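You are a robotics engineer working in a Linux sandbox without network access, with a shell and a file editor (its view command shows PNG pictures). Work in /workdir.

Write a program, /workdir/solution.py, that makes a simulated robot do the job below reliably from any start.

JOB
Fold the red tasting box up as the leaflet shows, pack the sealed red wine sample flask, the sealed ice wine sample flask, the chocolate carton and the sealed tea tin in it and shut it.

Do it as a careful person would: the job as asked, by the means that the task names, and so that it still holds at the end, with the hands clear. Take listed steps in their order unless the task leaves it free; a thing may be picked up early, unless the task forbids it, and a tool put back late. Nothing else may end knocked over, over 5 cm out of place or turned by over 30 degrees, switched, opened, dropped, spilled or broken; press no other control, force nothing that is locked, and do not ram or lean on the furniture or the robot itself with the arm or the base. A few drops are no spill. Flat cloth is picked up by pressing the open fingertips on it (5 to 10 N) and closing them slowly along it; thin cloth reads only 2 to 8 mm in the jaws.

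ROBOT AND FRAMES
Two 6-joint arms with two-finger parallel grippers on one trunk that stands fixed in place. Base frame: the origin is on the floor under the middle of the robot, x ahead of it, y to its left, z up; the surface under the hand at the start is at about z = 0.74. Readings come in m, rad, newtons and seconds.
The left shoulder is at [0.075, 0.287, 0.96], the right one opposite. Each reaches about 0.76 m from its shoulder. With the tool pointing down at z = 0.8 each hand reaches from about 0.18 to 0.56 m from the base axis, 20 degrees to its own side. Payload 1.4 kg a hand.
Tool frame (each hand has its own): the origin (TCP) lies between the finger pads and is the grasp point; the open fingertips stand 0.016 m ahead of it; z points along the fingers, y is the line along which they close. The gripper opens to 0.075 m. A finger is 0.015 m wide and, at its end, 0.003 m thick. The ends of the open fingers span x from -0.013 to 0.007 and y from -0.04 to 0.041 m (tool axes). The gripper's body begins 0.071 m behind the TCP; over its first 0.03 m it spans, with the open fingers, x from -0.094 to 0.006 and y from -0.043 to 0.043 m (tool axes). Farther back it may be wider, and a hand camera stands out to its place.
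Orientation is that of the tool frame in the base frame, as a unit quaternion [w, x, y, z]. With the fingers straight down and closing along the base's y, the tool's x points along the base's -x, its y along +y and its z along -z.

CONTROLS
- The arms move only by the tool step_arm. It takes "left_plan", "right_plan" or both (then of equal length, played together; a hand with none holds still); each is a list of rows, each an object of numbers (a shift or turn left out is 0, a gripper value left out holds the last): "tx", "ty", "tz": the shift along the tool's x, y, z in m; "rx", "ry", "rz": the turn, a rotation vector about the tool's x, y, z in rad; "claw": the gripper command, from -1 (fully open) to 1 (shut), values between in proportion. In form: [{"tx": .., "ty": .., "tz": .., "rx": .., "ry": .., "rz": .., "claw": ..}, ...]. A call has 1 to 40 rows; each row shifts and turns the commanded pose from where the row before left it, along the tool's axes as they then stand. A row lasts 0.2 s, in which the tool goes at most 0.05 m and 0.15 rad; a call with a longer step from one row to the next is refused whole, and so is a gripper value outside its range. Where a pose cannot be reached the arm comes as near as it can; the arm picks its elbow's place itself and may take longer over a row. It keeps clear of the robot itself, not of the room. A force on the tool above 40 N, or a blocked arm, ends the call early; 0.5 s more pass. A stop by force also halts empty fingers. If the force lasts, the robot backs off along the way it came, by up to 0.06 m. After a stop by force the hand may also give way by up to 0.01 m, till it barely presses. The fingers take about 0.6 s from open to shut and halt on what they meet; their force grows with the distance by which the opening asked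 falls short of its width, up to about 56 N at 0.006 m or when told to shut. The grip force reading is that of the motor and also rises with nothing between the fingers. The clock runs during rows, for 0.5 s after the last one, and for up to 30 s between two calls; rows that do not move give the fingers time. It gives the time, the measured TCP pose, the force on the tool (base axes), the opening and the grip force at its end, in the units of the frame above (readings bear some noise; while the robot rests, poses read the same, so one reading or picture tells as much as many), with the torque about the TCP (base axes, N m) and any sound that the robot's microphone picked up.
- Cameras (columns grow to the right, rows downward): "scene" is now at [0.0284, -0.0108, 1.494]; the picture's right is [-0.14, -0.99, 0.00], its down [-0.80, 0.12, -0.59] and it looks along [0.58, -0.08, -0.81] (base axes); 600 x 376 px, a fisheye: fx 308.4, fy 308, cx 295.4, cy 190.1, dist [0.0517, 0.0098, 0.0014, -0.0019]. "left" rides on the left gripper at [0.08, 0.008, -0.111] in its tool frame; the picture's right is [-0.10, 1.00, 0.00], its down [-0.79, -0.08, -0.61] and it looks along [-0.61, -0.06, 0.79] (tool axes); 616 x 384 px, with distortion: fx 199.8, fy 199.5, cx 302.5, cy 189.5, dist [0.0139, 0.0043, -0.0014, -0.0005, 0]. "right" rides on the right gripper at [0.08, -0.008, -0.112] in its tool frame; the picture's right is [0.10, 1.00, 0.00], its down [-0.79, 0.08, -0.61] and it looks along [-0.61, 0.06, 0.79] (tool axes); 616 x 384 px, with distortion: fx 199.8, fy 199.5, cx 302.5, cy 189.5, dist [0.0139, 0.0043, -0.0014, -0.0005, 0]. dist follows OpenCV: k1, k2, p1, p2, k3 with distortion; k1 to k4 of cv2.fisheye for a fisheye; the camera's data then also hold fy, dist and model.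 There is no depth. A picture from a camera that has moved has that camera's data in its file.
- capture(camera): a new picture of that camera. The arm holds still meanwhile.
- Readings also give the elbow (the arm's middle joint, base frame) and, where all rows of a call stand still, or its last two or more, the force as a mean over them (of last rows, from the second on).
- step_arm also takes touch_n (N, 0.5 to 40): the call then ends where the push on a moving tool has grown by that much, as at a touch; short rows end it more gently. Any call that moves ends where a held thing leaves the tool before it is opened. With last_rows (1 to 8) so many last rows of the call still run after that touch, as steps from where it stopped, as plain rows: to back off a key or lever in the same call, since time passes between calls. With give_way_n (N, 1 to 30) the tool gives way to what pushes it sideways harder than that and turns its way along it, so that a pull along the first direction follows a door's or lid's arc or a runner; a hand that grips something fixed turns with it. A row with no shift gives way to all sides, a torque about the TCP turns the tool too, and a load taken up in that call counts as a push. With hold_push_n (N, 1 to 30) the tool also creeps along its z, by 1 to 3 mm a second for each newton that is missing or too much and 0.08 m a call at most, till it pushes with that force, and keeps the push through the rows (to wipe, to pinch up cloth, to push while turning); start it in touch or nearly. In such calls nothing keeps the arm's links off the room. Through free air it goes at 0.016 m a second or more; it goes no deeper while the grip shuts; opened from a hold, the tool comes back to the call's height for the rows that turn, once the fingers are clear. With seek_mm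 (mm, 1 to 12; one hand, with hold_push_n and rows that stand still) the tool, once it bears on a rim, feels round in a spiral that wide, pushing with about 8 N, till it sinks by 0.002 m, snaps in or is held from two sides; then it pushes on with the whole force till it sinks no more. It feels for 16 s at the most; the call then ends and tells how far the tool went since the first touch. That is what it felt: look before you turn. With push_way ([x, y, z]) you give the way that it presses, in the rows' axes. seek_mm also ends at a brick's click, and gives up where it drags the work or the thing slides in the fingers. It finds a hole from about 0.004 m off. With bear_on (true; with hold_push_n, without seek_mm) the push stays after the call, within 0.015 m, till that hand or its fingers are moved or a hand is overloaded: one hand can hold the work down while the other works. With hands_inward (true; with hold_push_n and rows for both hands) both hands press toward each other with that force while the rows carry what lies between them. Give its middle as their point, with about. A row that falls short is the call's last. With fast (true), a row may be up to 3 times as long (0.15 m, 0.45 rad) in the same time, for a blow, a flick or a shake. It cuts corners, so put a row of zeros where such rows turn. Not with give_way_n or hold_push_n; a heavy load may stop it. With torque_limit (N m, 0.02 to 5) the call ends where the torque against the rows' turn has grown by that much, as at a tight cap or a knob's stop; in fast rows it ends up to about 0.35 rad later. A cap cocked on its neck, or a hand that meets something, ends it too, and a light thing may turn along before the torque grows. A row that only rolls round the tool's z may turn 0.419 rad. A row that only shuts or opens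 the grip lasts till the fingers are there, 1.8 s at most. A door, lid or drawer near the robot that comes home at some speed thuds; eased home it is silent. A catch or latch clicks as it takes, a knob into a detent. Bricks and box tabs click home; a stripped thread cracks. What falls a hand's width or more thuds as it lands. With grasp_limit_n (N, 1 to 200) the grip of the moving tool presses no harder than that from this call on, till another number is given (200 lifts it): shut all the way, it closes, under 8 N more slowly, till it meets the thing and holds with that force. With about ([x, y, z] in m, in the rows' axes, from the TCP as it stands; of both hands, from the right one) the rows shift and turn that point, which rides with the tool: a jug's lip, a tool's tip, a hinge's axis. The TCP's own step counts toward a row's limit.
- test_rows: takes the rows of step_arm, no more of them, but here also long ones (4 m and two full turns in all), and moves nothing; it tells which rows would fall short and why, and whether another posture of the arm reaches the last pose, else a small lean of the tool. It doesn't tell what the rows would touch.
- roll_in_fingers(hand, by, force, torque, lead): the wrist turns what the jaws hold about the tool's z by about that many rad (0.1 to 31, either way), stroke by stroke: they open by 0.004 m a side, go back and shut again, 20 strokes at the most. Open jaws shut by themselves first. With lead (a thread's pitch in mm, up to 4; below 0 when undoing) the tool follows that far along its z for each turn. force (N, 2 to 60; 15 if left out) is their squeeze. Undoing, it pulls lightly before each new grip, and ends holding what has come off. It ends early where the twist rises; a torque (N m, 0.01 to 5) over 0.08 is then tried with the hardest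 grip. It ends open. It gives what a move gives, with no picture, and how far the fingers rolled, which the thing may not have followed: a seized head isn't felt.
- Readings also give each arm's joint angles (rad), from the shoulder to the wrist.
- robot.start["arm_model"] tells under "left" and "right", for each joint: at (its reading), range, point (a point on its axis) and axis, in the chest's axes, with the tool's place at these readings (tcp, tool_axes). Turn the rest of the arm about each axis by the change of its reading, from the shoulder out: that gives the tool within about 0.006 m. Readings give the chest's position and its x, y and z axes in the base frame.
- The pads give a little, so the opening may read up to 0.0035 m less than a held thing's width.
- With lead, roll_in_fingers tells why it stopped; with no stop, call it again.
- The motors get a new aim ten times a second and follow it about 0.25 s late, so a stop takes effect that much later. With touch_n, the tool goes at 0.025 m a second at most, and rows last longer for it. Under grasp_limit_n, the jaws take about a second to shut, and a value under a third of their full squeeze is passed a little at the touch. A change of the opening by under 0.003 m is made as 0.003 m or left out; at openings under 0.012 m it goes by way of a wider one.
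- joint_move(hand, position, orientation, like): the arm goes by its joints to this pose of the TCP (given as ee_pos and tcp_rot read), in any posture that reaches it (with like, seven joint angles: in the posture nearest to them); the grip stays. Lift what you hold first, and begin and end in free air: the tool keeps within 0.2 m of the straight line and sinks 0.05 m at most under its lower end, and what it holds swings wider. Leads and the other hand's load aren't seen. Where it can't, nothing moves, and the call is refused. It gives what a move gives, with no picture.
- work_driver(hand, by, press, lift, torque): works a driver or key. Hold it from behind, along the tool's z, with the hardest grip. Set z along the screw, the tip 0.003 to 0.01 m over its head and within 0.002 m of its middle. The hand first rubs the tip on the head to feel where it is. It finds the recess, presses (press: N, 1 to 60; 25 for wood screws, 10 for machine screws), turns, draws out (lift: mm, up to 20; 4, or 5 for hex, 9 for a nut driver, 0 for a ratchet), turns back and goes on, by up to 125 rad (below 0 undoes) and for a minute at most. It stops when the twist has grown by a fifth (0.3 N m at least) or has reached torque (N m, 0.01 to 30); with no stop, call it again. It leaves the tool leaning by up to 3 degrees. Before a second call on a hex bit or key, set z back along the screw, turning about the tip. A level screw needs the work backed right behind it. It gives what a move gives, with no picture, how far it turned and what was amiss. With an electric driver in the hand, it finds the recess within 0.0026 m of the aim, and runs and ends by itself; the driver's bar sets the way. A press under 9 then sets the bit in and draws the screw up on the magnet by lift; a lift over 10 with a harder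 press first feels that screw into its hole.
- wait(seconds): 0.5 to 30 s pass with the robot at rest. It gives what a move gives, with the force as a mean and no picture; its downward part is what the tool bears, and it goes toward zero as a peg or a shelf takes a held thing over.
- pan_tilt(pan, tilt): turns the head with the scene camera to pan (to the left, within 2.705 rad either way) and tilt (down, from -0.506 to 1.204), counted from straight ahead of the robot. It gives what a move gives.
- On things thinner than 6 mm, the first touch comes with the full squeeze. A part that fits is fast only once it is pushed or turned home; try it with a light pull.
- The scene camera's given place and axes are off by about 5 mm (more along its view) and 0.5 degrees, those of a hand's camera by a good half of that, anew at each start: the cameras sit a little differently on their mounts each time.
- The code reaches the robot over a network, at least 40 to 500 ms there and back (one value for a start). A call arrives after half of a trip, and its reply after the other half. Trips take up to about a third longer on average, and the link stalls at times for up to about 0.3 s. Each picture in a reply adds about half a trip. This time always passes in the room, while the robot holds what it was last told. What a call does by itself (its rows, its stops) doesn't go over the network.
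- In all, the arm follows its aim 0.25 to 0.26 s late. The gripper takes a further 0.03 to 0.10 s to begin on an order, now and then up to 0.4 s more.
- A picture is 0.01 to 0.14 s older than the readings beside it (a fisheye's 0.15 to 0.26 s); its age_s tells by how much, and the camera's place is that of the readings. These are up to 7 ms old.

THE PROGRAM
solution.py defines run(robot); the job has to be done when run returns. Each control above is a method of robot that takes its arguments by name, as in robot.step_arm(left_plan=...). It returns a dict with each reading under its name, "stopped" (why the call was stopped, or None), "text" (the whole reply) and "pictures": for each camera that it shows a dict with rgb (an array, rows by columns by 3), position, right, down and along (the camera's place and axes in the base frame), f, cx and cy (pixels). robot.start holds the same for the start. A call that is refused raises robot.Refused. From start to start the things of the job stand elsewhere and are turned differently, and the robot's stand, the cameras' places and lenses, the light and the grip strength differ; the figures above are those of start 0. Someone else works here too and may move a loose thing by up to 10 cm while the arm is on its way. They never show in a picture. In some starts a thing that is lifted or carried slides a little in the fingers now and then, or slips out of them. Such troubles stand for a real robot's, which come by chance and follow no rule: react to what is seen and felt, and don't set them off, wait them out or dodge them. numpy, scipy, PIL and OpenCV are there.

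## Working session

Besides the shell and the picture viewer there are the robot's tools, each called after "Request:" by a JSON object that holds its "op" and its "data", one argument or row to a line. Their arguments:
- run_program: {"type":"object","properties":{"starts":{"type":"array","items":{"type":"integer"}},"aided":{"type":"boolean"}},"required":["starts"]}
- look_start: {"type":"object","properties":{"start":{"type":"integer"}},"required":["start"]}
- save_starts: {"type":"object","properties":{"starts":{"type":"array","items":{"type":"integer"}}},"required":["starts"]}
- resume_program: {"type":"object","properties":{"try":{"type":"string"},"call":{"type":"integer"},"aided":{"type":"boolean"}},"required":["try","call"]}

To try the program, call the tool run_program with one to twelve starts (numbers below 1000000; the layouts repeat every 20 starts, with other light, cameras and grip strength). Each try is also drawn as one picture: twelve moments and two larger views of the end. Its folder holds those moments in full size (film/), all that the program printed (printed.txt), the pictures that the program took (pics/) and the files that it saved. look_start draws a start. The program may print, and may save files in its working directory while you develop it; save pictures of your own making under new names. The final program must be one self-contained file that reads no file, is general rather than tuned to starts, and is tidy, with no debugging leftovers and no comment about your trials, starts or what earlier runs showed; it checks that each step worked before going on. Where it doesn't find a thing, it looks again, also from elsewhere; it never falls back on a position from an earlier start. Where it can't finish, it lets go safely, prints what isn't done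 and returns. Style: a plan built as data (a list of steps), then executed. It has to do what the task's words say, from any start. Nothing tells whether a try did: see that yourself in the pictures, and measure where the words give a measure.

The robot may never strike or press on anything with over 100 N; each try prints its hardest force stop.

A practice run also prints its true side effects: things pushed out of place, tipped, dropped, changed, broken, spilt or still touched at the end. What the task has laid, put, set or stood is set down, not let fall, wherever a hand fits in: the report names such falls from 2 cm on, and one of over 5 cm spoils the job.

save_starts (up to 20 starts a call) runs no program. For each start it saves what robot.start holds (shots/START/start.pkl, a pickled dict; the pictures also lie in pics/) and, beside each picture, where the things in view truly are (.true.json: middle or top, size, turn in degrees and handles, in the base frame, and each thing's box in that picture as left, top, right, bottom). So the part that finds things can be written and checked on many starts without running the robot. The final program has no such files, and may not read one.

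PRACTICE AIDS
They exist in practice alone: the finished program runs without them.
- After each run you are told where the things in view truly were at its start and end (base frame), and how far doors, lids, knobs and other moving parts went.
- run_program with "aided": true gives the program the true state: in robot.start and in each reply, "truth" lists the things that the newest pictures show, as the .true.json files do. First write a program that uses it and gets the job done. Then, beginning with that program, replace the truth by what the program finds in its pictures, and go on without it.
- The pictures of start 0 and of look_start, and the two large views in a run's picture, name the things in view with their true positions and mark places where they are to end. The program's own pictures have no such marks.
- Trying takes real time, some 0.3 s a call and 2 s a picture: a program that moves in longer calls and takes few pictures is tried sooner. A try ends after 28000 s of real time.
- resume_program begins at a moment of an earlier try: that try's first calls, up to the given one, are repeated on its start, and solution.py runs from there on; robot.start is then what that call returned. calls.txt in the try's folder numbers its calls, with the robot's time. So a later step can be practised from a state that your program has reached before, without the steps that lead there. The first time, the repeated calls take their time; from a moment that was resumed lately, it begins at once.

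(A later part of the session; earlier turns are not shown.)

Request:
{"op": "run_program", "data": {
  "starts": [162,164,167,169,173,179],
  "aided": true
}}

```text
start 162: the program ran to its end; ended at 562 s after 309 calls; force stops 0; side effects: none; picture: runs/073_start162/film.png
truly, at the start (base frame, m): red tasting box middle [0.442, -0.083, 0.741], turned -101.0 degrees; sealed red wine sample flask middle [0.314, 0.188, 0.75], turned -87.0 degrees; red tasting box inside top [0.443, -0.084, 0.742], turned -101.0 degrees; sealed ice wine sample flask middle [0.504, 0.173, 0.75], turned -106.0 degrees; chocolate carton middle [0.282, -0.258, 0.75], turned -32.0 degrees; sealed tea tin middle [0.434, -0.36, 0.751], turned 26.0 degrees; red tasting box left front ear middle [0.377, 0.063, 0.741], turned to -0.0 degrees (shut 90.0, open 0.0); red tasting box right front ear middle [0.327, -0.195, 0.741], turned to -0.0 degrees (shut 90.0, open 0.0); red tasting box right side middle [0.417, -0.213, 0.741], turned to 0.0 degrees (shut 90.0, open 0.0); red tasting box inner wall middle [0.298, -0.055, 0.741], turned to -0.0 degrees (shut 90.0, open 0.0); red tasting box wall top middle [0.325, -0.061, 0.741], turned to -0.0 degrees (shut 90.0, open 0.0); red tasting box front wall middle [0.353, -0.066, 0.741], turned to -0.0 degrees (shut 90.0, open 0.0); red tasting box left side middle [0.467, 0.046, 0.741], turned to 0.0 degrees (shut 90.0, open 0.0); red tasting box right back ear middle [0.505, -0.23, 0.741], turned to 0.0 degrees (shut 90.0, open 0.0); red tasting box left back ear middle [0.555, 0.029, 0.741], turned to 0.0 degrees (shut 90.0, open 0.0); red tasting box back wall middle [0.531, -0.101, 0.741], turned to -0.0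 degrees (shut 90.0, open 0.0)
truly, at the end (base frame, m): red tasting box middle [0.34, -0.017, 0.741], turned -90.0 degrees; sealed red wine sample flask middle [0.342, 0.047, 0.752], turned -90.0 degrees; red tasting box inside top [0.342, -0.017, 0.742], turned -90.0 degrees; sealed ice wine sample flask middle [0.532, 0.109, 0.75], turned -109.0 degrees; chocolate carton middle [0.282, -0.258, 0.75], turned -32.0 degrees; sealed tea tin middle [0.434, -0.36, 0.751], turned 26.0 degrees; red tasting box right side middle [0.34, -0.123, 0.767], turned to 91.5 degrees (shut 90.0, open 0.0); red tasting box left side middle [0.341, 0.088, 0.767], turned to 91.4 degrees (shut 90.0, open 0.0); red tasting box right back ear middle [0.403, -0.095, 0.766], turned to 88.5 degrees (shut 90.0, open 0.0); red tasting box right lid wing middle [0.518, -0.14, 0.767], turned to 0.4 degrees (shut 90.0, open 0.0); red tasting box left back ear middle [0.404, 0.06, 0.766], turned to 88.0 degrees (shut 90.0, open 0.0); red tasting box left lid wing middle [0.518, 0.104, 0.771], turned to 10.8 degrees (shut 90.0, open 0.0); red tasting box wall top middle [0.278, -0.017, 0.793], turned to 93.7 degrees (shut 90.0, open 0.0)
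truly, parts that move: red tasting box left front ear turns from 90 (shut) to 0 (open) degrees: -0 at the start, -2.9 to 150.2 on the way, 89.6 at the end; red tasting box right front ear turns from 90 (shut) to 0 (open) degrees: -0 at the start, -3.4 to 148.8 on the way, 89.6 at the end; red tasting box right side turns from 90 (shut) to 0 (open) degrees: 0 at the start, 0 to 139.2 on the way, 91.5 at the end; red tasting box inner wall turns from 90 (shut) to 0 (open) degrees: -0 at the start, -0 to 102.9 on the way, 85.5 at the end; red tasting box wall top turns from 90 (shut) to 0 (open) degrees: -0 at the start, -0 to 102.6 on the way, 93.7 at the end; red tasting box front wall turns from 90 (shut) to 0 (open) degrees: -0 at the start, -0 to 90.5 on the way, 89.5 at the end; red tasting box left side turns from 90 (shut) to 0 (open) degrees: 0 at the start, 0 to 138.9 on the way, 91.4 at the end; red tasting box right back ear turns from 90 (shut) to 0 (open) degrees: 0 at the start, -3.4 to 149.2 on the way, 88.5 at the end

start 164: the program ran to its end; ended at 838 s after 381 calls; force stops 0; side effects: none; picture: runs/073_start164/film.png
truly, at the start (base frame, m): red tasting box middle [0.413, 0.011, 0.741], turned -126.0 degrees; sealed red wine sample flask middle [0.3, 0.221, 0.75], turned -103.0 degrees; red tasting box inside top [0.413, 0.01, 0.742], turned -126.0 degrees; sealed ice wine sample flask middle [0.526, 0.22, 0.75], turned 100.0 degrees; chocolate carton middle [0.332, -0.235, 0.75], turned 172.0 degrees; sealed tea tin middle [0.466, -0.278, 0.751], turned 133.0 degrees; red tasting box inner wall middle [0.294, 0.098, 0.741], turned to -0.0 degrees (shut 90.0, open 0.0); red tasting box wall top middle [0.316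, 0.081, 0.741], turned to -0.0 degrees (shut 90.0, open 0.0); red tasting box right back ear middle [0.408, -0.148, 0.741], turned to 0.0 degrees (shut 90.0, open 0.0); red tasting box front wall middle [0.339, 0.065, 0.741], turned to -0.0 degrees (shut 90.0, open 0.0); red tasting box right side middle [0.335, -0.096, 0.741], turned to 0.0 degrees (shut 90.0, open 0.0); red tasting box left front ear middle [0.416, 0.171, 0.741], turned to -0.0 degrees (shut 90.0, open 0.0); red tasting box right lid wing middle [0.487, -0.194, 0.741], turned to 0.0 degrees (shut 90.0, open 0.0); red tasting box right front ear middle [0.261, -0.041, 0.741], turned to -0.0 degrees (shut 90.0, open 0.0); red tasting box left side middle [0.49, 0.118, 0.741], turned to 0.0 degrees (shut 90.0, open 0.0); red tasting box back wall middle [0.486, -0.042, 0.741], turned to -0.0 degrees (shut 90.0, open 0.0)
truly, at the end (base frame, m): red tasting box left lid wing middle [0.346, 0.101, 0.772], turned to 88.0 degrees (shut 90.0, open 0.0); red tasting box left side middle [0.343, 0.104, 0.767], turned to 89.5 degrees (shut 90.0, open 0.0); red tasting box right lid wing middle [0.339, -0.104, 0.772], turned to 90.1 degrees (shut 90.0, open 0.0); red tasting box right side middle [0.336, -0.108, 0.767], turned to 89.5 degrees (shut 90.0, open 0.0); red tasting box left front ear middle [0.28, 0.077, 0.767], turned to 89.6 degrees (shut 90.0, open 0.0); red tasting box right front ear middle [0.275, -0.077, 0.767], turned to 89.6 degrees (shut 90.0, open 0.0); red tasting box lid middle [0.345, -0.002, 0.792], turned to 93.3 degrees (shut 90.0, open 0.0); red tasting box wall top middle [0.277, 0.0, 0.793], turned to 93.5 degrees (shut 90.0, open 0.0); red tasting box lid flap middle [0.284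, 0.0, 0.769], turned to 86.6 degrees (shut 90.0, open 0.0); red tasting box inner wall middle [0.28, 0.0, 0.767], turned to 85.7 degrees (shut 90.0, open 0.0); red tasting box front wall middle [0.275, 0.0, 0.767], turned to 89.5 degrees (shut 90.0, open 0.0); red tasting box back wall middle [0.405, -0.004, 0.767], turned to 87.7 degrees (shut 90.0, open 0.0)
truly, parts that move: red tasting box inner wall turns from 90 (shut) to 0 (open) degrees: -0 at the start, -0 to 103.7 on the way, 85.7 at the end; red tasting box wall top turns from 90 (shut) to 0 (open) degrees: -0 at the start, -0 to 100.4 on the way, 93.5 at the end; red tasting box right back ear turns from 90 (shut) to 0 (open) degrees: 0 at the start, -3 to 146.5 on the way, 89.5 at the end; red tasting box front wall turns from 90 (shut) to 0 (open) degrees: -0 at the start, -0 to 90 on the way, 89.5 at the end; red tasting box right side turns from 90 (shut) to 0 (open) degrees: 0 at the start, 0 to 139 on the way, 89.5 at the end; red tasting box left front ear turns from 90 (shut) to 0 (open) degrees: -0 at the start, -3.4 to 148.3 on the way, 89.6 at the end; red tasting box right lid wing turns from 90 (shut) to 0 (open) degrees: 0 at the start, 0 to 150.7 on the way, 90.1 at the end; red tasting box right front ear turns from 90 (shut) to 0 (open) degrees: -0 at the start, -3 to 151.1 on the way, 89.6 at the end

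start 167: the program ran to its end; ended at 848 s after 408 calls; force stops 0; side effects: none; picture: runs/073_start167/film.png
truly, at the start (base frame, m): red tasting box middle [0.406, 0.021, 0.741], turned -109.0 degrees; sealed red wine sample flask middle [0.313, 0.277, 0.75], turned -99.0 degrees; red tasting box inside top [0.407, 0.02, 0.742], turned -109.0 degrees; sealed ice wine sample flask middle [0.493, 0.282, 0.75], turned -98.0 degrees; chocolate carton middle [0.307, -0.217, 0.75], turned -22.0 degrees; sealed tea tin middle [0.498, -0.226, 0.751], turned 124.0 degrees; red tasting box left front ear middle [0.362, 0.175, 0.741], turned to -0.0 degrees (shut 90.0, open 0.0); red tasting box left side middle [0.449, 0.146, 0.741], turned to 0.0 degrees (shut 90.0, open 0.0); red tasting box right front ear middle [0.276, -0.074, 0.741], turned to -0.0 degrees (shut 90.0, open 0.0); red tasting box right side middle [0.362, -0.104, 0.741], turned to 0.0 degrees (shut 90.0, open 0.0); red tasting box front wall middle [0.32, 0.051, 0.741], turned to -0.0 degrees (shut 90.0, open 0.0); red tasting box wall top middle [0.293, 0.06, 0.741], turned to -0.0 degrees (shut 90.0, open 0.0); red tasting box inner wall middle [0.267, 0.069, 0.741], turned to -0.0 degrees (shut 90.0, open 0.0); red tasting box left back ear middle [0.534, 0.116, 0.741], turned to 0.0 degrees (shut 90.0, open 0.0); red tasting box right back ear middle [0.447, -0.133, 0.741], turned to 0.0 degrees (shut 90.0, open 0.0); red tasting box back wall middle [0.491, -0.009, 0.741], turned to -0.0 degrees (shut 90.0, open 0.0)
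truly, at the end (base frame, m): red tasting box left side middle [0.325, 0.104, 0.767], turned to 89.4 degrees (shut 90.0, open 0.0); red tasting box right side middle [0.331, -0.109, 0.767], turned to 89.4 degrees (shut 90.0, open 0.0); red tasting box right lid wing middle [0.332, -0.105, 0.771], turned to 88.7 degrees (shut 90.0, open 0.0); red tasting box left lid wing middle [0.326, 0.1, 0.771], turned to 90.1 degrees (shut 90.0, open 0.0); red tasting box right front ear middle [0.268, -0.081, 0.767], turned to 89.6 degrees (shut 90.0, open 0.0); red tasting box left front ear middle [0.263, 0.073, 0.767], turned to 89.6 degrees (shut 90.0, open 0.0); red tasting box lid middle [0.331, -0.002, 0.79], turned to 92.5 degrees (shut 90.0, open 0.0); red tasting box wall top middle [0.265, -0.004, 0.793], turned to 91.8 degrees (shut 90.0, open 0.0); red tasting box inner wall middle [0.268, -0.004, 0.767], turned to 87.4 degrees (shut 90.0, open 0.0); red tasting box lid flap middle [0.271, -0.004, 0.766], turned to 87.7 degrees (shut 90.0, open 0.0); red tasting box front wall middle [0.263, -0.004, 0.767], turned to 89.5 degrees (shut 90.0, open 0.0); red tasting box back wall middle [0.392, 0.0, 0.767], turned to 89.9 degrees (shut 90.0, open 0.0)
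truly, parts that move: red tasting box left front ear turns from 90 (shut) to 0 (open) degrees: -0 at the start, -4 to 151.1 on the way, 89.6 at the end; red tasting box left side turns from 90 (shut) to 0 (open) degrees: 0 at the start, 0 to 139.5 on the way, 89.4 at the end; red tasting box right front ear turns from 90 (shut) to 0 (open) degrees: -0 at the start, -4.1 to 147.4 on the way, 89.6 at the end; red tasting box right side turns from 90 (shut) to 0 (open) degrees: 0 at the start, 0 to 139.6 on the way, 89.4 at the end; red tasting box front wall turns from 90 (shut) to 0 (open) degrees: -0 at the start, -0 to 90.5 on the way, 89.5 at the end; red tasting box wall top turns from 90 (shut) to 0 (open) degrees: -0 at the start, -0 to 102.6 on the way, 91.8 at the end; red tasting box inner wall turns from 90 (shut) to 0 (open) degrees: -0 at the start, -0 to 106.6 on the way, 87.4 at the end; red tasting box left back ear turns from 90 (shut) to 0 (open) degrees: 0 at the start, -3.9 to 149.9 on the way, 89.6 at the end

start 169: the program ran to its end; ended at 885 s after 430 calls; force stops 0; side effects: none; picture: runs/073_start169/film.png
truly, at the start (base frame, m): red tasting box middle [0.367, -0.014, 0.741], turned -103.0 degrees; sealed red wine sample flask middle [0.255, 0.173, 0.751], turned 97.0 degrees; red tasting box inside top [0.368, -0.015, 0.742], turned -103.0 degrees; sealed ice wine sample flask middle [0.482, 0.157, 0.75], turned -87.0 degrees; chocolate carton middle [0.426, -0.29, 0.75], turned -12.0 degrees; sealed tea tin middle [0.237, -0.344, 0.751], turned -166.0 degrees; red tasting box right side middle [0.338, -0.143, 0.741], turned to -0.0 degrees (shut 90.0, open 0.0); red tasting box right back ear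 middle [0.425, -0.163, 0.741], turned to 0.0 degrees (shut 90.0, open 0.0); red tasting box right front ear middle [0.249, -0.122, 0.741], turned to 0.0 degrees (shut 90.0, open 0.0); red tasting box right lid wing middle [0.516, -0.174, 0.741], turned to 0.0 degrees (shut 90.0, open 0.0); red tasting box back wall middle [0.456, -0.035, 0.741], turned to -0.0 degrees (shut 90.0, open 0.0); red tasting box front wall middle [0.279, 0.006, 0.741], turned to 0.0 degrees (shut 90.0, open 0.0); red tasting box wall top middle [0.251, 0.012, 0.741], turned to 0.0 degrees (shut 90.0, open 0.0); red tasting box lid middle [0.54, -0.054, 0.741], turned to 0.0 degrees (shut 90.0, open 0.0); red tasting box inner wall middle [0.224, 0.018, 0.741], turned to 0.0 degrees (shut 90.0, open 0.0); red tasting box lid flap middle [0.621, -0.072, 0.741], turned to 0.0 degrees (shut 90.0, open 0.0)
truly, at the end (base frame, m): red tasting box middle [0.333, 0.001, 0.741], turned -90.0 degrees; red tasting box left lid wing middle [0.334, 0.103, 0.774], turned to 89.8 degrees (shut 90.0, open 0.0); red tasting box right lid wing middle [0.336, -0.101, 0.774], turned to 91.3 degrees (shut 90.0, open 0.0); red tasting box left side middle [0.332, 0.107, 0.767], turned to 89.3 degrees (shut 90.0, open 0.0); red tasting box right side middle [0.334, -0.106, 0.767], turned to 89.3 degrees (shut 90.0, open 0.0); red tasting box left front ear middle [0.27, 0.077, 0.767], turned to 89.6 degrees (shut 90.0, open 0.0); red tasting box right front ear middle [0.271, -0.077, 0.767], turned to 89.6 degrees (shut 90.0, open 0.0); red tasting box lid middle [0.339, 0.001, 0.794], turned to 91.4 degrees (shut 90.0, open 0.0); red tasting box wall top middle [0.27, 0.0, 0.793], turned to 90.8 degrees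 (shut 90.0, open 0.0); red tasting box lid flap middle [0.277, 0.0, 0.773], turned to 88.3 degrees (shut 90.0, open 0.0); red tasting box front wall middle [0.268, 0.0, 0.767], turned to 89.5 degrees (shut 90.0, open 0.0); red tasting box back wall middle [0.399, 0.001, 0.767], turned to 87.6 degrees (shut 90.0, open 0.0)
truly, parts that move: red tasting box right side turns from 90 (shut) to 0 (open) degrees: -0 at the start, -0 to 139 on the way, 89.3 at the end; red tasting box right back ear turns from 90 (shut) to 0 (open) degrees: 0 at the start, -3.1 to 150.1 on the way, 89.5 at the end; red tasting box right front ear turns from 90 (shut) to 0 (open) degrees: 0 at the start, -3.2 to 148 on the way, 89.6 at the end; red tasting box right lid wing turns from 90 (shut) to 0 (open) degrees: 0 at the start, 0 to 152.6 on the way, 91.3 at the end; red tasting box back wall turns from 90 (shut) to 0 (open) degrees: -0 at the start, -3.3 to 90.5 on the way, 87.6 at the end; red tasting box front wall turns from 90 (shut) to 0 (open) degrees: 0 at the start, 0 to 89.7 on the way, 89.5 at the end; red tasting box wall top turns from 90 (shut) to 0 (open) degrees: 0 at the start, 0 to 99.4 on the way, 90.8 at the end; red tasting box lid turns from 90 (shut) to 0 (open) degrees: 0 at the start, -1.3 to 91.4 on the way, 91.4 at the end

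start 173: the program ran to its end; ended at 872 s after 400 calls; force stops 0; side effects: none; picture: runs/073_start173/film.png
truly, at the start (base frame, m): red tasting box middle [0.441, -0.067, 0.741], turned -57.0 degrees; sealed red wine sample flask middle [0.291, 0.151, 0.75], turned -84.0 degrees; red tasting box inside top [0.442, -0.066, 0.742], turned -57.0 degrees; sealed ice wine sample flask middle [0.463, 0.182, 0.75], turned -120.0 degrees; chocolate carton middle [0.388, -0.386, 0.75], turned -143.0 degrees; sealed tea tin middle [0.483, -0.329, 0.751], turned 63.0 degrees; red tasting box left front ear middle [0.293, -0.005, 0.741], turned to -0.0 degrees (shut 90.0, open 0.0); red tasting box left side middle [0.37, 0.044, 0.741], turned to 0.0 degrees (shut 90.0, open 0.0); red tasting box inner wall middle [0.318, -0.146, 0.741], turned to -0.0 degrees (shut 90.0, open 0.0); red tasting box wall top middle [0.341, -0.131, 0.741], turned to -0.0 degrees (shut 90.0, open 0.0); red tasting box left back ear middle [0.446, 0.093, 0.741], turned to 0.0 degrees (shut 90.0, open 0.0); red tasting box right front ear middle [0.436, -0.227, 0.741], turned to -0.0 degrees (shut 90.0, open 0.0); red tasting box front wall middle [0.365, -0.116, 0.741], turned to -0.0 degrees (shut 90.0, open 0.0); red tasting box right side middle [0.513, -0.178, 0.741], turned to 0.0 degrees (shut 90.0, open 0.0); red tasting box back wall middle [0.518, -0.018, 0.741], turned to -0.0 degrees (shut 90.0, open 0.0); red tasting box left lid wing middle [0.528, 0.134, 0.741], turned to 0.0 degrees (shut 90.0, open 0.0)
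truly, at the end (base frame, m): red tasting box right lid wing middle [0.322, -0.108, 0.772], turned to 88.3 degrees (shut 90.0, open 0.0); red tasting box right side middle [0.319, -0.111, 0.767], turned to 89.7 degrees (shut 90.0, open 0.0); red tasting box left lid wing middle [0.329, 0.098, 0.772], turned to 89.2 degrees (shut 90.0, open 0.0); red tasting box left side middle [0.326, 0.101, 0.767], turned to 89.7 degrees (shut 90.0, open 0.0); red tasting box left front ear middle [0.263, 0.074, 0.767], turned to 89.6 degrees (shut 90.0, open 0.0); red tasting box right front ear middle [0.257, -0.079, 0.767], turned to 89.6 degrees (shut 90.0, open 0.0); red tasting box lid middle [0.328, -0.005, 0.791], turned to 93.8 degrees (shut 90.0, open 0.0); red tasting box wall top middle [0.26, -0.003, 0.793], turned to 95.6 degrees (shut 90.0, open 0.0); red tasting box lid flap middle [0.266, -0.003, 0.768], turned to 86.1 degrees (shut 90.0, open 0.0); red tasting box inner wall middle [0.263, -0.003, 0.767], turned to 83.6 degrees (shut 90.0, open 0.0); red tasting box front wall middle [0.258, -0.003, 0.767], turned to 89.5 degrees (shut 90.0, open 0.0); red tasting box back wall middle [0.388, -0.007, 0.767], turned to 87.8 degrees (shut 90.0, open 0.0)
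truly, parts that move: red tasting box left front ear turns from 90 (shut) to 0 (open) degrees: -0 at the start, -6.6 to 148.1 on the way, 89.6 at the end; red tasting box left side turns from 90 (shut) to 0 (open) degrees: 0 at the start, 0 to 140.9 on the way, 89.7 at the end; red tasting box inner wall turns from 90 (shut) to 0 (open) degrees: -0 at the start, -0 to 105.5 on the way, 83.6 at the end; red tasting box wall top turns from 90 (shut) to 0 (open) degrees: -0 at the start, -0 to 102.7 on the way, 95.6 at the end; red tasting box left back ear turns from 90 (shut) to 0 (open) degrees: 0 at the start, -6.6 to 149.6 on the way, 89.5 at the end; red tasting box right front ear turns from 90 (shut) to 0 (open) degrees: -0 at the start, -7.3 to 149.3 on the way, 89.6 at the end; red tasting box front wall turns from 90 (shut) to 0 (open) degrees: -0 at the start, -0 to 90.5 on the way, 89.5 at the end; red tasting box right side turns from 90 (shut) to 0 (open) degrees: 0 at the start, 0 to 141.3 on the way, 89.7 at the end

start 179: the program ran to its end; ended at 1017 s after 415 calls; force stops 0; side effects: none; picture: runs/073_start179/film.png
truly, at the start (base frame, m): red tasting box middle [0.449, -0.039, 0.741], turned -116.0 degrees; sealed red wine sample flask middle [0.289, 0.16, 0.75], turned -73.0 degrees; red tasting box inside top [0.45, -0.039, 0.742], turned -116.0 degrees; sealed ice wine sample flask middle [0.484, 0.166, 0.75], turned -108.0 degrees; chocolate carton middle [0.383, -0.337, 0.75], turned 176.0 degrees; sealed tea tin middle [0.511, -0.335, 0.751], turned 56.0 degrees; red tasting box inner wall middle [0.317, 0.025, 0.741], turned to -0.0 degrees (shut 90.0, open 0.0); red tasting box wall top middle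 [0.342, 0.013, 0.741], turned to -0.0 degrees (shut 90.0, open 0.0); red tasting box front wall middle [0.367, 0.0, 0.741], turned to -0.0 degrees (shut 90.0, open 0.0); red tasting box right front ear middle [0.309, -0.118, 0.741], turned to -0.0 degrees (shut 90.0, open 0.0); red tasting box left front ear middle [0.424, 0.119, 0.741], turned to -0.0 degrees (shut 90.0, open 0.0); red tasting box right side middle [0.392, -0.158, 0.741], turned to 0.0 degrees (shut 90.0, open 0.0); red tasting box left side middle [0.506, 0.08, 0.741], turned to 0.0 degrees (shut 90.0, open 0.0); red tasting box back wall middle [0.531, -0.078, 0.741], turned to -0.0 degrees (shut 90.0, open 0.0); red tasting box right back ear middle [0.473, -0.197, 0.741], turned to 0.0 degrees (shut 90.0, open 0.0); red tasting box left back ear middle [0.587, 0.041, 0.741], turned to 0.0 degrees (shut 90.0, open 0.0)
truly, at the end (base frame, m): red tasting box left lid wing middle [0.325, 0.105, 0.771], turned to 89.1 degrees (shut 90.0, open 0.0); red tasting box left side middle [0.324, 0.108, 0.767], turned to 89.3 degrees (shut 90.0, open 0.0); red tasting box right lid wing middle [0.326, -0.1, 0.771], turned to 89.8 degrees (shut 90.0, open 0.0); red tasting box right side middle [0.325, -0.104, 0.767], turned to 89.3 degrees (shut 90.0, open 0.0); red tasting box left front ear middle [0.262, 0.079, 0.767], turned to 89.6 degrees (shut 90.0, open 0.0); red tasting box right front ear middle [0.263, -0.075, 0.767], turned to 89.6 degrees (shut 90.0, open 0.0); red tasting box lid middle [0.328, 0.002, 0.791], turned to 91.9 degrees (shut 90.0, open 0.0); red tasting box wall top middle [0.262, 0.002, 0.793], turned to 91.1 degrees (shut 90.0, open 0.0); red tasting box lid flap middle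 [0.267, 0.002, 0.766], turned to 88.4 degrees (shut 90.0, open 0.0); red tasting box front wall middle [0.26, 0.002, 0.767], turned to 89.5 degrees (shut 90.0, open 0.0); red tasting box back wall middle [0.389, 0.003, 0.767], turned to 90.2 degrees (shut 90.0, open 0.0)
truly, parts that move: red tasting box inner wall turns from 90 (shut) to 0 (open) degrees: -0 at the start, -0 to 105.8 on the way, 88.2 at the end; red tasting box wall top turns from 90 (shut) to 0 (open) degrees: -0 at the start, -0 to 100.6 on the way, 91.1 at the end; red tasting box front wall turns from 90 (shut) to 0 (open) degrees: -0 at the start, -0 to 90 on the way, 89.5 at the end; red tasting box right front ear turns from 90 (shut) to 0 (open) degrees: -0 at the start, -3.9 to 148.5 on the way, 89.6 at the end; red tasting box left front ear turns from 90 (shut) to 0 (open) degrees: -0 at the start, -4.9 to 150.1 on the way, 89.6 at the end; red tasting box right side turns from 90 (shut) to 0 (open) degrees: 0 at the start, 0 to 139.5 on the way, 89.3 at the end; red tasting box left side turns from 90 (shut) to 0 (open) degrees: 0 at the start, 0 to 140.1 on the way, 89.3 at the end; red tasting box back wall turns from 90 (shut) to 0 (open) degrees: -0 at the start, -4.6 to 90.5 on the way, 90.2 at the end
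```

```bash
cd /workdir; for n in 162 164 167 169 173 179; do echo "-- $n"; grep -E 'MISHAP|File|== .*[0-9]$|straighten' runs/073_start$n/out.txt | cut -c1-200; done; sed -n '/pack the ice/,$p' runs/073_start162/out.txt | sed -E 's/\|.*//' | cut -c1-160 | head -60; cat src/i_pack.py
```

```text
-- 162
== #102 fold the left front ear in 1
== #126 fold the right back ear in 1
== #150 fold the right front ear in 1
#249 MISHAP the ice wine flask has moved
== #255 pack the ice wine flask 1
#291 MISHAP the ice wine flask is not to be seen where it was put
#297 MISHAP the box does not look as it should
#303 MISHAP the box does not look as it should
#309 MISHAP the box does not look as it should
#309 File "solution.py", line 2030, in run / File "solution.py", line 2037, in main / File "solution.py", line 1945, in carry_out <run_path>.Failed: the box does not look as it should
-- 164
== #99 fold the left front ear in 1
== #123 fold the right back ear in 1
== #147 fold the right front ear in 1
-- 167
== #121 fold the left front ear in 1
== #158 fold the right front ear in 1
== #334 fold the left wing in 1
-- 169
== #105 fold the left front ear in 1
== #131 fold the right back ear in 1
== #155 fold the right front ear in 1
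== #354 fold the left wing in 1
-- 173
== #103 fold the left front ear in 1
== #127 fold the right back ear in 1
== #151 fold the right front ear in 1
== #326 fold the left wing in 1
-- 179
== #100 fold the left front ear in 1
== #125 fold the right back ear in 1
== #137 fold the right back ear in 2
== #161 fold the right front ear in 1
== #339 fold the left wing in 1
== #240 pack the ice wine flask 
OFF inner wall 93 86
#242 [] t=462 est BW=35 FW=87 IW=93 LBE=89 LFE=90 LS=90 RBE=89 RFE=90 RS=92 WT=89 B348,-10,0 
sight ice  scene [149. 186.] 163.5 -0.18
way (np.float64(343.5), -30) -4
#244 [] t=465 est BW=35 FW=87 IW=93 LBE=89 LFE=90 LS=90 RBE=89 RFE=90 RS=92 WT=89 B348,-10,0 
sight ice  scene [149. 186.] 165.0 -0.21
sight choc scene [ -64. -248.] 58.5 
sight tea  scene [  93. -351.] 0.0 
aside [440. 195.   0.] 10
way (np.float64(345.0), -40) 2
sight ice  left [147. 185.] 165.0 -0.33
#247 shift_seen_from l 150,185,40 e 2,0,5 F -1,0,1 w62 
sight ice  left
#249 MISHAP the ice wine flask has moved
#250 let_go l 147,185,36 e 1,0,0 F 1,1,0 w75 r -50,-420,189 e -1,0,0 F 1,0,1 w14 
#253 pinned l 145,184,83 e -2,-1,-2 F 0,1,0 w75 r -50,-421,189 e -1,-1,0 F 1,0,0 w14 
OFF inner wall 93 86
#255 [] t=483 est BW=35 FW=87 IW=93 LBE=89 LFE=90 LS=90 RBE=89 RFE=90 RS=92 WT=89 B348,-10,0 
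== #255 pack the ice wine flask 1
#257 [] t=485 est BW=35 FW=88 IW=93 LBE=89 LFE=90 LS=90 RBE=89 RFE=90 RS=92 WT=89 B348,-10,0 
sight ice  scene
sight ice  left
sight ice  left
sight ice  left [177. 125.] 163.5 -0.09
way (np.float64(343.5), -5) -9
OFF inner wall 93 86
#265 [] t=500 est BW=35 FW=88 IW=93 LBE=89 LFE=90 LS=90 RBE=89 RFE=90 RS=92 WT=89 B348,-10,0 
sight ice  scene
sight ice  left
sight ice  left
sight ice  left [176. 125.] 163.5 -0.05
sight choc scene [ -65. -248.] 58.5 
sight tea  scene [  93. -351.] 0.0 
aside [440. 195.   0.] 8
way (np.float64(343.5), -35) -9
sight ice  left [176. 124.] 163.5 0.14
#274 shift_seen_from l 179,120,41 e 2,-4,6 F 0,-1,1 w62 
sight ice  left [174. 122.] 154.5 0.1
#277 shift_seen_from l 184,116,24 e 10,-7,17 F -3,1,6 w62 
sight ice  left [175. 126.] 165.0 -0.23
#280 pick_up l 187,115,23 e 13,-7,16 F -2,2,10 w45 
held None sense 1.0 height 23.1
#283 carry l 80,208,52 e -12,4,-14 F 1,0,1 w0 
#286 carry l 95,204,38 e 3,-1,4 F 0,0,1 w0 
#288 carry l 88,207,4 e -4,2,-3 F -1,0,6 w0 
#289 carry l 91,206,5 e -1,1,-2 F 1,-1,0 w60 
#290 carry l 91,207,81 e -2,2,-4 F 0,-1,-1 w60 
sight ice  left
#291 MISHAP the ice wine flask is not to be seen where it was put
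#292 let_go l 90,207,80 e 0,0,-1 F 1,-1,1 w74 r -48,-422,188 e 0,-1,0 F 0,0,1 w28 
#295 pinned l 90,207,81 e -1,1,-4 F 0,0,-1 w74 r -48,-422,188 e 0,-1,0 F 1,0,1 w28 
FAILED fit: searching
FAILED fit: searching
FAILED fit: searching
#297 MISHAP the box does not look as it should
#298 let_go l -48,441,186 e 1,2,0 F 0,-1,0 w74 r -48,-421,188 e 0,0,0 F -1,0,-1 w42 
#301 pinned l -48,441,186 e 1,1,0 F 0,0,0 w74 r -48,-421,188 e 0,0,0 F 0,1,0 w42 
FAILED fit: searching
FAILED fit: searching
# ---------------------------------------------------------------- packing

GRIP_HEIGHT = 7
# A sample's place in the box: u and v of its middle, which way it lies, and the spans of u and v within which it is
# clear of the lid's flaps and of the samples that follow.
Berth = namedtuple('Berth', 'u v yaw bay')
BERTHS = {'red wine flask': Berth(5, 65, 0, [(-56, 70), (39, 102)]),
          'ice wine flask': Berth(5, 16, 0, [(-56, 70), (-8, 102)]),
          'chocolate carton': Berth(-17, -54, 90, [(-56, 11), (-102, 102)]),
          'tea tin': Berth(37, -46, 0, [(-56, 74), (-102, 102)])}


def grip_room(rig, hand, aim):
    """How much room the joints, the elbow's bend and the card leave a hand there."""
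    q, balls, free = rig.posture(hand, aim)
    return min(free, 30 * (q[2] - 0.3), 3 + card_clearance(rig.belief.angles, rig.belief.in_box(balls[0])), 15)


def grasp(rig, name, yaw, pitch):
    """The open fingers on both sides of a sample."""
    item, spot = ITEMS[name], rig.spots[name]
    if item.length != item.width:
        yaw = spot[2] + 180 * round((yaw - spot[2]) / 180)
    play = 9 if is_inside(rig, spot) else 22
    return Aim(vec(*spot[:2], TABLE + GRIP_HEIGHT), down(yaw, pitch), item.width + play, NO_PUSH)


def best_way(rig, name, goal):
    """The yaw and pitch that best suit both where a sample lies and goal(yaw, pitch), and the room that they leave."""
    item, spot = ITEMS[name], rig.spots[name]

    def room(way):
        start, end = grasp(rig, name, *way), goal(*way)
        end = end._replace(tip=end.tip + end.R @ start.R.T @ (vec(*spot[:2], TABLE) - middle(item, spot)))
        return min(grip_room(rig, item.hand, aim) for aim in (start, end)) - abs(way[1]) / 10 + cos(way[0]) / 2

    yaws = spot[2] + np.arange(0, 360, 30 if item.length == item.width else 180)
    way = max(((yaw, pitch) for yaw in yaws for pitch in range(-40, 46, 5)), key=room)
    rig.say('way', way, round(room(way)))  # dev
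    return way, room(way)


def pick_up(rig, name, way):
    """Take a sample by its sides, looking at it again at each stage of the way down."""
    item, hand = ITEMS[name], ITEMS[name].hand

    def shift_seen_from(height):
        rig.go({hand: [rig.lifted(hand, grasp(rig, name, *way), height)]}, step=20)
        rig.settle(hand, within=2.5, tries=1)
        before = rig.spots[name]
        if not sight(rig, name, rig.shoot(hand), before, 36, before[2] + vec(0, -12, 12)):
            raise Failed(f'the {name} has moved')
        return norm((rig.spots[name] - before)[:2])

    rig.travel({hand: rig.lifted(hand, grasp(rig, name, *way), 85)})
    if not sight(rig, name, rig.shoot(hand), rig.spots[name], 120):
        raise Failed(f'the {name} is no longer where it was')
    if not any(shift_seen_from(item.height + 14) < 7 for _ in range(3)) or shift_seen_from(GRIP_HEIGHT) > 12:
        raise Failed(f'the {name} does not stay in its place')
    rig.go({hand: [rig.aim[hand]._replace(width=0)] * 2}, grasp_limit_n=10)
    if abs(rig.width(hand) - item.width) > 6:
        raise Failed(f'the fingers have missed the {name}')
    rig.load = {hand: rig.aim[hand]}


def lengthwise(R):
    """The level direction in which a sample lies between fingers with these tool axes."""
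    return np.cross(R[:, 1], UP)


def carry(rig, name, goal, entry=0):
    """Pick a sample up and set its middle down where the fingertips of goal(yaw, pitch) are.
    Till it is just over the other samples, it comes down beside that place by the shift entry."""
    item, hand = ITEMS[name], ITEMS[name].hand
    way = best_way(rig, name, goal)[0]
    pick_up(rig, name, way)
    tip, R = rig.tool(hand)
    height, sense = tip[2] - TABLE, np.sign(turn(UP, rig.spots.pop(name)[2])[:, 0] @ lengthwise(R))
    rig.travel({hand: rig.lifted(hand, goal(*way)._replace(width=0), 75)}, 75)
    shot = rig.shoot(hand)
    rig.belief.loosen(4)
    rig.learn(shot, 12)
    (tip, R), aim = rig.tool(hand), goal(*way)
    yaws = bearing(*sense * lengthwise(aim.R)[:2]) + vec(0, -10, 10)
    held = find_item(rig.belief, shot, item, tip, 18, tip[2] - TABLE - GRIP_HEIGHT, yaws)
    offset = sense * item.flask * CAP / 2 + (0 if held is None else (held - tip) @ lengthwise(R))
    rig.say('held', None if held is None else round(offset - sense * item.flask * CAP / 2), 'sense', sense, 'height', round(height, 1))  # dev
    place = aim._replace(tip=aim.tip - offset * lengthwise(aim.R), width=0)
    beside = place._replace(tip=place.tip + entry)
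    rig.go({hand: [rig.lifted(hand, beside, 66)]})
    rig.settle(hand)
    rig.go({hand: [rig.lifted(hand, beside, 36), rig.lifted(hand, place, 34)]}, step=12)
    rig.settle(hand, tries=1)
    rig.go({hand: [place, place._replace(wrench=vec(0, 0, -3, 0, 0, 0))]}, step=10)
    if rig.tool(hand)[0][2] - place.tip[2] > height - GRIP_HEIGHT + (7.5 if rig.attempt > 1 else 4.5):
        raise Failed(f'the {name} does not go down')
    rig.load, opened = {}, place._replace(width=aim.width)
    rig.go({hand: [place] + [opened] * 3})
    rig.go({hand: [rig.lifted(hand, opened, 85)]}, step=15, grasp_limit_n=200)
    shot = rig.shoot(hand)
    rig.belief.loosen(3)
    rig.learn(shot, 12)
    rig.spots[name] = vec(*place.tip[:2], yaws[0])
    if not sight(rig, name, shot, place.tip, 24, yaws):
        raise Failed(f'the {name} is not to be seen where it was put')


def is_aside(rig, name):
    return name in rig.spots and room_beside(rig, footprint(ITEMS[name], rig.spots[name])) > -8 * ITEMS[name].flask


def set_aside(rig, name):
    """Move a sample to a free and handy place near by, out of the way of the folding."""
    locate_all(rig)
    item, spot = ITEMS[name], rig.spots[name]
    others = np.vstack([footprint(ITEMS[other], where) for other, where in rig.spots.items() if other != name])

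    def merit(place):
        outline = footprint(item, place)
        room = min(room_beside(rig, outline), -away_from(rig.belief.table, outline).max(),
                   cdist(outline, others).min() - 15)
        awkward = max(0, abs(place[0] - 390) - 60) + max(0, abs(place[1]) - 400)
        return min(room, 25) - awkward / 10 - norm((place - spot)[:2]) / 30 - (place[2] != spot[2])

    place = max((vec(x, y * SIGN[item.hand], yaw) for x in range(300, 521, 20) for y in range(60, 561, 15)
                 for yaw in (spot[2], 0)), key=merit)
    rig.say('aside', place, round(merit(place)))  # dev
    carry(rig, name, lambda yaw, pitch: Aim(middle(item, place) + GRIP_HEIGHT * UP, down(yaw if place[2] else 0, pitch),
                                            item.width + 20, NO_PUSH))


def is_packed(rig, name):
    """Whether a sample lies in its bay, or after some tries at least nearly so."""
    if name not in rig.spots:
        return False
    outline = rig.belief.in_box(footprint(ITEMS[name], rig.spots[name]))[:, :2]
    low, high = np.transpose(BERTHS[name].bay)
    return np.maximum(low - outline, outline - high).max() < (8 if rig.attempt > 1 else 0)


def pack(rig, name):
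    """Put a sample in its berth, by way of a handier place if no one grip suits both ends."""
    u, v, yaw, _ = BERTHS[name]

    def berth(_, pitch):
        return rig.pose((u, v, CARD + GRIP_HEIGHT), down(yaw, pitch), ITEMS[name].width + 8)

    locate(rig, name, survey(rig))
    if is_packed(rig, name):
        return
    if best_way(rig, name, berth)[1] < 0:
        set_aside(rig, name)
    carry(rig, name, berth, rig.belief.box[1] @ vec(u, v, 0) * -0.2)
    rig.tell(name)  # dev
```

```bash
cd /workdir && ls runs/073_start162/pics | grep png | tail -32 | tr '\n' ' '; cat dev/raw.py; grep -A12 -m1 '^#274' runs/073_start162/out.txt | cut -c1-220
```

```text
241_left.png 242_right.png 252_scene.png 253_left.png 254_right.png 256_scene.png 258_left.png 261_left.png 263_left.png 266_left.png 276_left.png 278_scene.png 280_scene.png 282_left.png 285_left.png 291_scene.png 293_scene.png 295_left.png 297_left.png 299_left.png 301_scene.png 303_left.png 305_left.png 307_left.png 309_left.png 312_left.png 315_left.png 319_left.png 328_left.png 334_scene.png 340_scene.png 346_scene.png # raw.py RUN cols scale names...
import sys,cv2,glob,numpy as np
d=f'/workdir/runs/{sys.argv[1]}/'; cols=int(sys.argv[2]); sc=float(sys.argv[3]); ims=[]
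for n in sys.argv[4:]:
    f=(glob.glob(d+f'pics/{n}_*.png')+glob.glob(d+f'film/{n}*'))[0]; im=cv2.imread(f)
    if 'scene' not in f and 'pics' in f: im=np.ascontiguousarray(im[::-1,::-1])
    im=cv2.resize(im,None,fx=sc,fy=sc,interpolation=cv2.INTER_CUBIC); cv2.putText(im,f.split('/')[-1],(4,16),0,0.5,(255,255,0),1); ims.append(im)
H=max(i.shape[0] for i in ims); W=max(i.shape[1] for i in ims); ims=[np.pad(i,((0,H-i.shape[0]),(0,W-i.shape[1]),(0,0))) for i in ims]
ims+=[ims[0]*0]*(-len(ims)%cols); cv2.imwrite('/workdir/view/a.jpg',np.vstack([np.hstack(ims[i:i+cols]) for i in range(0,len(ims),cols)]),[1,90])
#274 shift_seen_from l 179,120,41 e 2,-4,6 F 0,-1,1 w62 | BW=20 IW=86 LBE=88 LS=91 RBE=89 WT=94 B345,-11,741,0,0
sight ice  left [174. 122.] 154.5 0.1
#277 shift_seen_from l 184,116,24 e 10,-7,17 F -3,1,6 w62 | BW=11 IW=86 L=-8 LBE=88 LS=91 LW=12 RBE=89 WT=94 B345,-14,744,-1,1
sight ice  left [175. 126.] 165.0 -0.23
#280 pick_up l 187,115,23 e 13,-7,16 F -2,2,10 w45 | BW=10 IW=86 LBE=88 LS=91 LW=27 RBE=88 WT=94 B345,-12,741,-2,0
held None sense 1.0 height 23.1
#283 carry l 80,208,52 e -12,4,-14 F 1,0,1 w0 | BW=14 FW=90 IW=86 L=-3 LBE=88 LS=91 LW=11 RBE=88 WT=94 B340,-17,741,0,0
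#286 carry l 95,204,38 e 3,-1,4 F 0,0,1 w0 | BW=14 FW=90 IW=86 L=-3 LBE=88 LS=91 LW=11 RBE=88 WT=94 B340,-17,741,0,0
#288 carry l 88,207,4 e -4,2,-3 F -1,0,6 w0 | BW=14 FW=90 IW=86 L=-3 LBE=88 LS=91 LW=11 RBE=88 WT=94 B340,-17,741,0,0
#289 carry l 91,206,5 e -1,1,-2 F 1,-1,0 w60 | BW=14 FW=90 IW=86 L=-3 LBE=88 LS=91 LW=11 RBE=88 WT=94 B340,-17,741,0,0
#290 carry l 91,207,81 e -2,2,-4 F 0,-1,-1 w60 | BW=14 FW=90 IW=86 L=-3 LBE=88 LS=91 LW=11 RBE=88 WT=94 B340,-17,741,0,0
sight ice  left
#291 MISHAP the ice wine flask is not to be seen where it was put
```

```bash
cd /workdir && cat src/f_steps.py; sed -n 1,75p src/g_fold.py
```

```text
# ---------------------------------------------------------------- getting ready

# Poses of the left hand (ahead of the box, to its side, height, yaw, pitch, roll) from which it looks at the blank.
LOOKOUTS = [(20, 170, 130, -45, -15, 0), (-30, 130, 70, 20, -25, 0), (90, 130, 60, -10, -5, -25),
            (30, 170, 60, -10, -15, 15), (20, 110, 60, -60, -35, 0), (-40, 140, 60, -90, -5, 20),
            (20, 140, 60, -100, -10, -12), (40, 140, 70, -135, -10, 15), (0, 150, 90, -60, -15, 0)]


def park(rig, *hands, height=130):
    rig.travel({h: rest(h) for h in hands or HANDS}, height)


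def calibrate(rig):
    """Find the blank, and learn from its outline where the hands truly are."""
    park(rig)
    rig.call('pan_tilt', pan=0, tilt=1.05)
    rig.wait(0.5)
    belief, shot = rig.belief, rig.shoot('scene')
    belief.assume(belief.PLACE, (400, 0, 0), 10)
    belief.search(shot, 240, range(-180, 180, 3))
    if not belief.update(shot, 8):
        raise Failed('the flat box is not to be seen')
    origin = np.clip(belief.box[0], (350, -70, TABLE), (400, 70, TABLE))
    fits = dict.fromkeys(HANDS, 0)
    for *place, yaw, pitch, roll in LOOKOUTS:
        try:
            rig.go({h: [Aim(origin + mirrored(h, place), mirrored(h, down(yaw, pitch, roll)), 0, NO_PUSH)] * 3
                    for h in HANDS}, swing=0.13)
        except OutOfReach:
            continue
        for h in HANDS:
            fits[h] += bool(rig.look(h, 28))
    if min(fits.values()) < 5:
        raise Failed("the hands' cameras do not make out the flat box")
    belief.table, belief.leaflet = survey_table(belief, shot)


def is_inside(rig, spot):
    return beyond('floor', rig.belief.in_box([spot]))[0] < 0


def sight(rig, name, shot, near, span, yaws=ALL_YAWS):
    """Look for a sample in a shot. If it is there, note the x and y of its body and the way its cap points.
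    The evidence for that way adds up for as long as a flask is found where it was thought to be."""
    item, last = ITEMS[name], rig.spots.pop(name, None)
    spot = find_item(rig.belief, shot, item, near, span, 0, yaws)
    rig.say('sight', name[:4], shot.camera, *(() if spot is None else (rig.belief.in_box(spot)[:2].round(), spot[2], round(cap_evidence(rig.belief, shot, item, spot), 2) if item.flask else '')))  # dev
    if spot is None:
        return False
    if item.flask:
        ahead = cap_evidence(rig.belief, shot, item, spot)
        if last is not None and norm((spot - last)[:2]) < 20:
            ahead += rig.evidence[name] * cos(spot[2] - last[2])
        spot[2] += 180 * (ahead < 0)
        rig.evidence[name] = abs(ahead)
    rig.spots[name] = spot
    return True


def middle(item, spot):
    """The middle of a sample, cap included, on the table."""
    return vec(*spot[:2], TABLE) + turn(UP, spot[2]) @ U * item.flask * CAP / 2


def footprint(item, spot):
    """Points round a sample, cap included, on the table."""
    half = vec(item.length + item.flask * CAP, item.width, 0) / 2 - item.corner * (U + V)
    rays = np.array([turn(UP, angle) @ U for angle in range(10, 360, 20)])
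    return middle(item, spot) + (np.sign(rays) * half + item.corner * rays) @ turn(UP, spot[2]).T


def recognise(rig, shots, creases):
    """Fit the box to a shot of the head camera and any closer ones: with these creases as they are thought to be, and
    as the red in the pictures suggests. The fit that covers the red best is kept. If none holds, search the table."""
    belief, fits = rig.belief, []

    def revise():
        return any([belief.revise(shots, POSTURES[crease]) for crease in creases])

    def fit():
        holds = 2 * sum(bool(rig.learn(shot, 10)) for shot in reversed(shots)) > len(shots)
        if holds:
            fits.append((sum(belief.cover(shot, [{}])[0] for shot in shots), belief.x.copy(), belief.P.copy()))
        return holds

    belief.loosen(4)
    for crease in {c for name in creases for c in lineage(name)}:
        belief.expect(crease, belief.angles[crease], 7 if crease in creases else 4)
    rig.measured(creases)  # dev
    x, P = belief.x.copy(), belief.P.copy()
    fit()
    for searches in range(3):
        belief.x, belief.P = x.copy(), P.copy()
        for k in range(searches):
            rig.say('FAILED fit: searching')  # dev
            if k:
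                revise()
            belief.search(shots[0], 140, range(-90, 91, 3))
        if (revise() or searches) and fit() and revise():
            fit()
        if fits:
            _, belief.x, belief.P = max(fits, key=lambda entry: entry[0])
            rig.cheat()  # dev
            rig.tell(','.join(creases))  # dev
            return
    belief.x, belief.P = x, P
    raise Failed('the box does not look as it should')


def survey(rig, creases=()):
    """Take the hands out of the way and find the box again with the head camera. Gives the shot."""
    park(rig)
    shot = rig.shoot('scene')
    recognise(rig, [shot], creases)
    return shot


def measure(rig, creases):
    """Look at the box with all cameras, for the angles of some creases."""
    origin = np.clip(rig.belief.box[0], (330, -100, TABLE), (420, 100, TABLE))
    rig.travel({h: Aim(origin + mirrored(h, (-30, 185, 100)), mirrored(h, down(-10)), 0, NO_PUSH) for h in HANDS}, 100)
    recognise(rig, [rig.shoot(camera) for camera in ('scene', *HANDS)], creases)


def locate(rig, name, shot):
    """Find a sample in a shot of the head camera, or else with its hand's camera from a few places over the table."""
    hand, origin = ITEMS[name].hand, rig.belief.box[0]
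    if sight(rig, name, shot, (430, origin[1] + 200 * SIGN[hand]), 330):
        return
    for x, y in ((320, 0), (300, 240), (480, 240), (480, 0), (380, 400)):
        above = vec(x, origin[1] + y * SIGN[hand], TABLE)
        rig.travel({hand: rig.lifted(hand, Aim(above, down(), OPEN, NO_PUSH), 150)})
        if sight(rig, name, rig.shoot(hand), above - 40 * U, 150):
            return
    raise Failed(f'the {name} is nowhere to be seen')


def locate_all(rig):
    """Find the samples that are not yet in the box."""
    shot = survey(rig)
    for name in ITEMS:
        if name not in rig.spots or not is_inside(rig, rig.spots[name]):
            locate(rig, name, shot)


# ---------------------------------------------------------------- making room

# Where the box is best folded (x, y, yaw), and what it and the fingers then take up of the table, in the box frame.
BENCH, MIDDLE = vec(375, 0, 0), vec(340, 0, 0)
ELBOW_ROOM = bounds(np.array([(u, s * v) for u, v in ((-190, 165), (-20, 185), (50, 185), (220, 158), (292, 105))
                              for s in (1, -1)]))


def relative(place, points):
    """Points of the base frame in the frame of a box at this place."""
    return (points - vec(*place[:2], TABLE)) @ turn(UP, place[2])


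def sweep_gaps(course, points):
    """The gaps between some points and the flat blank, all along a course."""
    places = np.vstack([np.linspace(a, b, 6) for a, b in zip(course, course[1:])])
    return np.array([min(beyond(name, relative(place, points)).min() for name in PANELS) for place in places])


def leaflet_gap(rig, place):
    """The gap between the leaflet and the flat blank at a place."""
    return away_from(rig.belief.leaflet, RIM[::3] @ turn(UP, place[2]).T + place).min()


def choose_bench(rig):
    """Choose where to fold the box and by what course to slide it there, clear of the leaflet and the flasks."""
    flasks = np.vstack([footprint(item, rig.spots[name]) for name, item in ITEMS.items() if item.flask])

    def cost(place):
        crowding = max(0, 12 - leaflet_gap(rig, place)) + max(0, -away_from(ELBOW_ROOM, relative(place, flasks)).min())
        return norm((place - BENCH) / [10, 70, 7]) ** 2 + crowding

    start = rig.belief.place
    bench = min(BENCH + np.mgrid[-40:21:5, -140:41:5, -9:10:3].reshape(3, -1).T, key=cost)

    def course(detour):
        return [start, (start + bench) / 2 + detour, bench]

    def ease(detour):
        return (np.minimum(sweep_gaps(course(detour), flasks), 6).sum()
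                + 5 * min(leaflet_gap(rig, course(detour)[1]), 10) - norm(detour) / 10)

    rig.course = course(max(np.mgrid[-30:31:15, -60:1:15, 0:1].reshape(3, -1).T, key=ease))
    rig.say('course', *np.round(rig.course), 'cost', round(cost(bench), 1), 'gaps', sweep_gaps(rig.course, flasks).round()[[0, 2, 5, 8, 11]], round(leaflet_gap(rig, bench)))  # dev


def room_beside(rig, points):
    """How far points lie from where the blank will slide and be folded."""
    return min(sweep_gaps(rig.course, points).min() - 10, away_from(ELBOW_ROOM, relative(rig.course[-1], points)).min())


def is_at(rig, place):
    return (np.abs(rig.belief.place - place) < [9, 7, 3]).all()


# ---------------------------------------------------------------- folding

class Hold:
    """A fingertip that keeps the box down, at that one of some places and in that posture in which it has
    most room beside the other hand's work."""

    def __init__(self, rig, hand, places, work, force):
        self.rig, self.hand = rig, hand
        busy = np.hstack([rig.posture(OTHER[hand], aim)[1] for aim in work])

        def room(choice):
            _, balls, free = rig.posture(hand, rig.pose(*choice, 0, force=force))
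            arm = rig.belief.in_box(balls[0])
            return min(free, clearance(balls, busy), 3 * card_clearance(rig.belief.angles, arm[arm[:, 2] > 25]) - 10)

        choices = [(vec(*place, 2), mirrored(hand, turn(U, roll) @ down(yaw, pitch))) for place in places
                   for yaw in (20, -15, -50, -90, -125) for pitch in (0, -20, -35) for roll in (0, -25)]
        self.place, self.R = max(choices, key=room)
        rig.say('hold', self.place, self.R[:, 0], self.R[:, 2], round(room((self.place, self.R))))  # dev
        self.spot = rig.pose(self.place, self.R, 0)
        self.above = rig.pose(self.place + 10 * UP, self.R, 0)

    def take(self, force):
        self.spot = self.rig.pose(self.place, self.R, 0)
        self.rig.go({self.hand: [self.press(0), self.press(force)]}, step=8)

    def press(self, force, against=(0, 0, 0)):
        return self.spot._replace(wrench=np.r_[self.rig.belief.box[1] @ against - force * UP, 0, 0, 0])


class Side:
    """A side that lies on the table, as worked on at this u and pitch with the flat back of its hand's shut fingers."""

    def __init__(self, rig, hand, u, pitch):
        self.rig, self.hand, self.name, self.length = rig, hand, hand + ' side', 51
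        self.hinge, self.out, self.R = PANELS[self.name].hinge + u * U, PANELS[self.name].out, down(0, pitch)
        self.touch = vec(6 * (pitch < 0), -2 * SIGN[hand], 0)

    @property
    def angle(self):
        return self.rig.belief.angles[self.name]

    def ray(self, angle):
        return self.out * cos(angle) + UP * sin(angle)

    def leaning(self, place, lean, force=(0, 0, 0)):
        """The leading fingertip at a place given from the crease, the hand leaning over the side (below 0: away)."""
        return self.rig.pose(self.hinge + place, turn(np.cross(self.out, UP), lean) @ self.R, 0, self.touch, force)

    def pose(self, place, lean, force=(0, 0, 0)):
        """The same, with as nearly this lean as the arm can take."""
        aims = [self.leaning(place, lean + change, force) for change in sorted(range(-15, 16, 3), key=abs)]
        return next((aim for aim in aims if self.rig.posture(self.hand, aim)[2] > 4), aims[0])

    def extremes(self):
        """The poses between which the work lies."""
        return [self.leaning(reach * self.ray(angle), lean, -push * self.ray(angle - 15))
                for reach, angle, lean, push in ((60, 0, -10, 0), (51, 52, 22, 9), (38, 145, -30, 0))]

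    def room(self):
        return min(25, *(self.rig.posture(self.hand, aim)[2] for aim in self.extremes()))


def take_position(rig, side, hold):
    """Hold the box down with one hand, bring the other beside the side's edge and look."""
    beside = side.pose(side.out * (side.length + 10) + 10 * UP, 15)
    rig.travel({side.hand: beside, hold.hand: hold.above})
    rig.settle(*HANDS, within=2.5, tries=1)
    hold.take(12)
    rig.check(side.hand)


def prise(rig, side, hold, push=12):
    """Get a side's edge off the table: press on it toward the crease and take it up by friction."""
    out, length = side.out, side.length
```

```bash
cd /workdir; python3 dev/raw.py 073_start162 2 1.0 280 293 299 309
```

```text
(no output)
```

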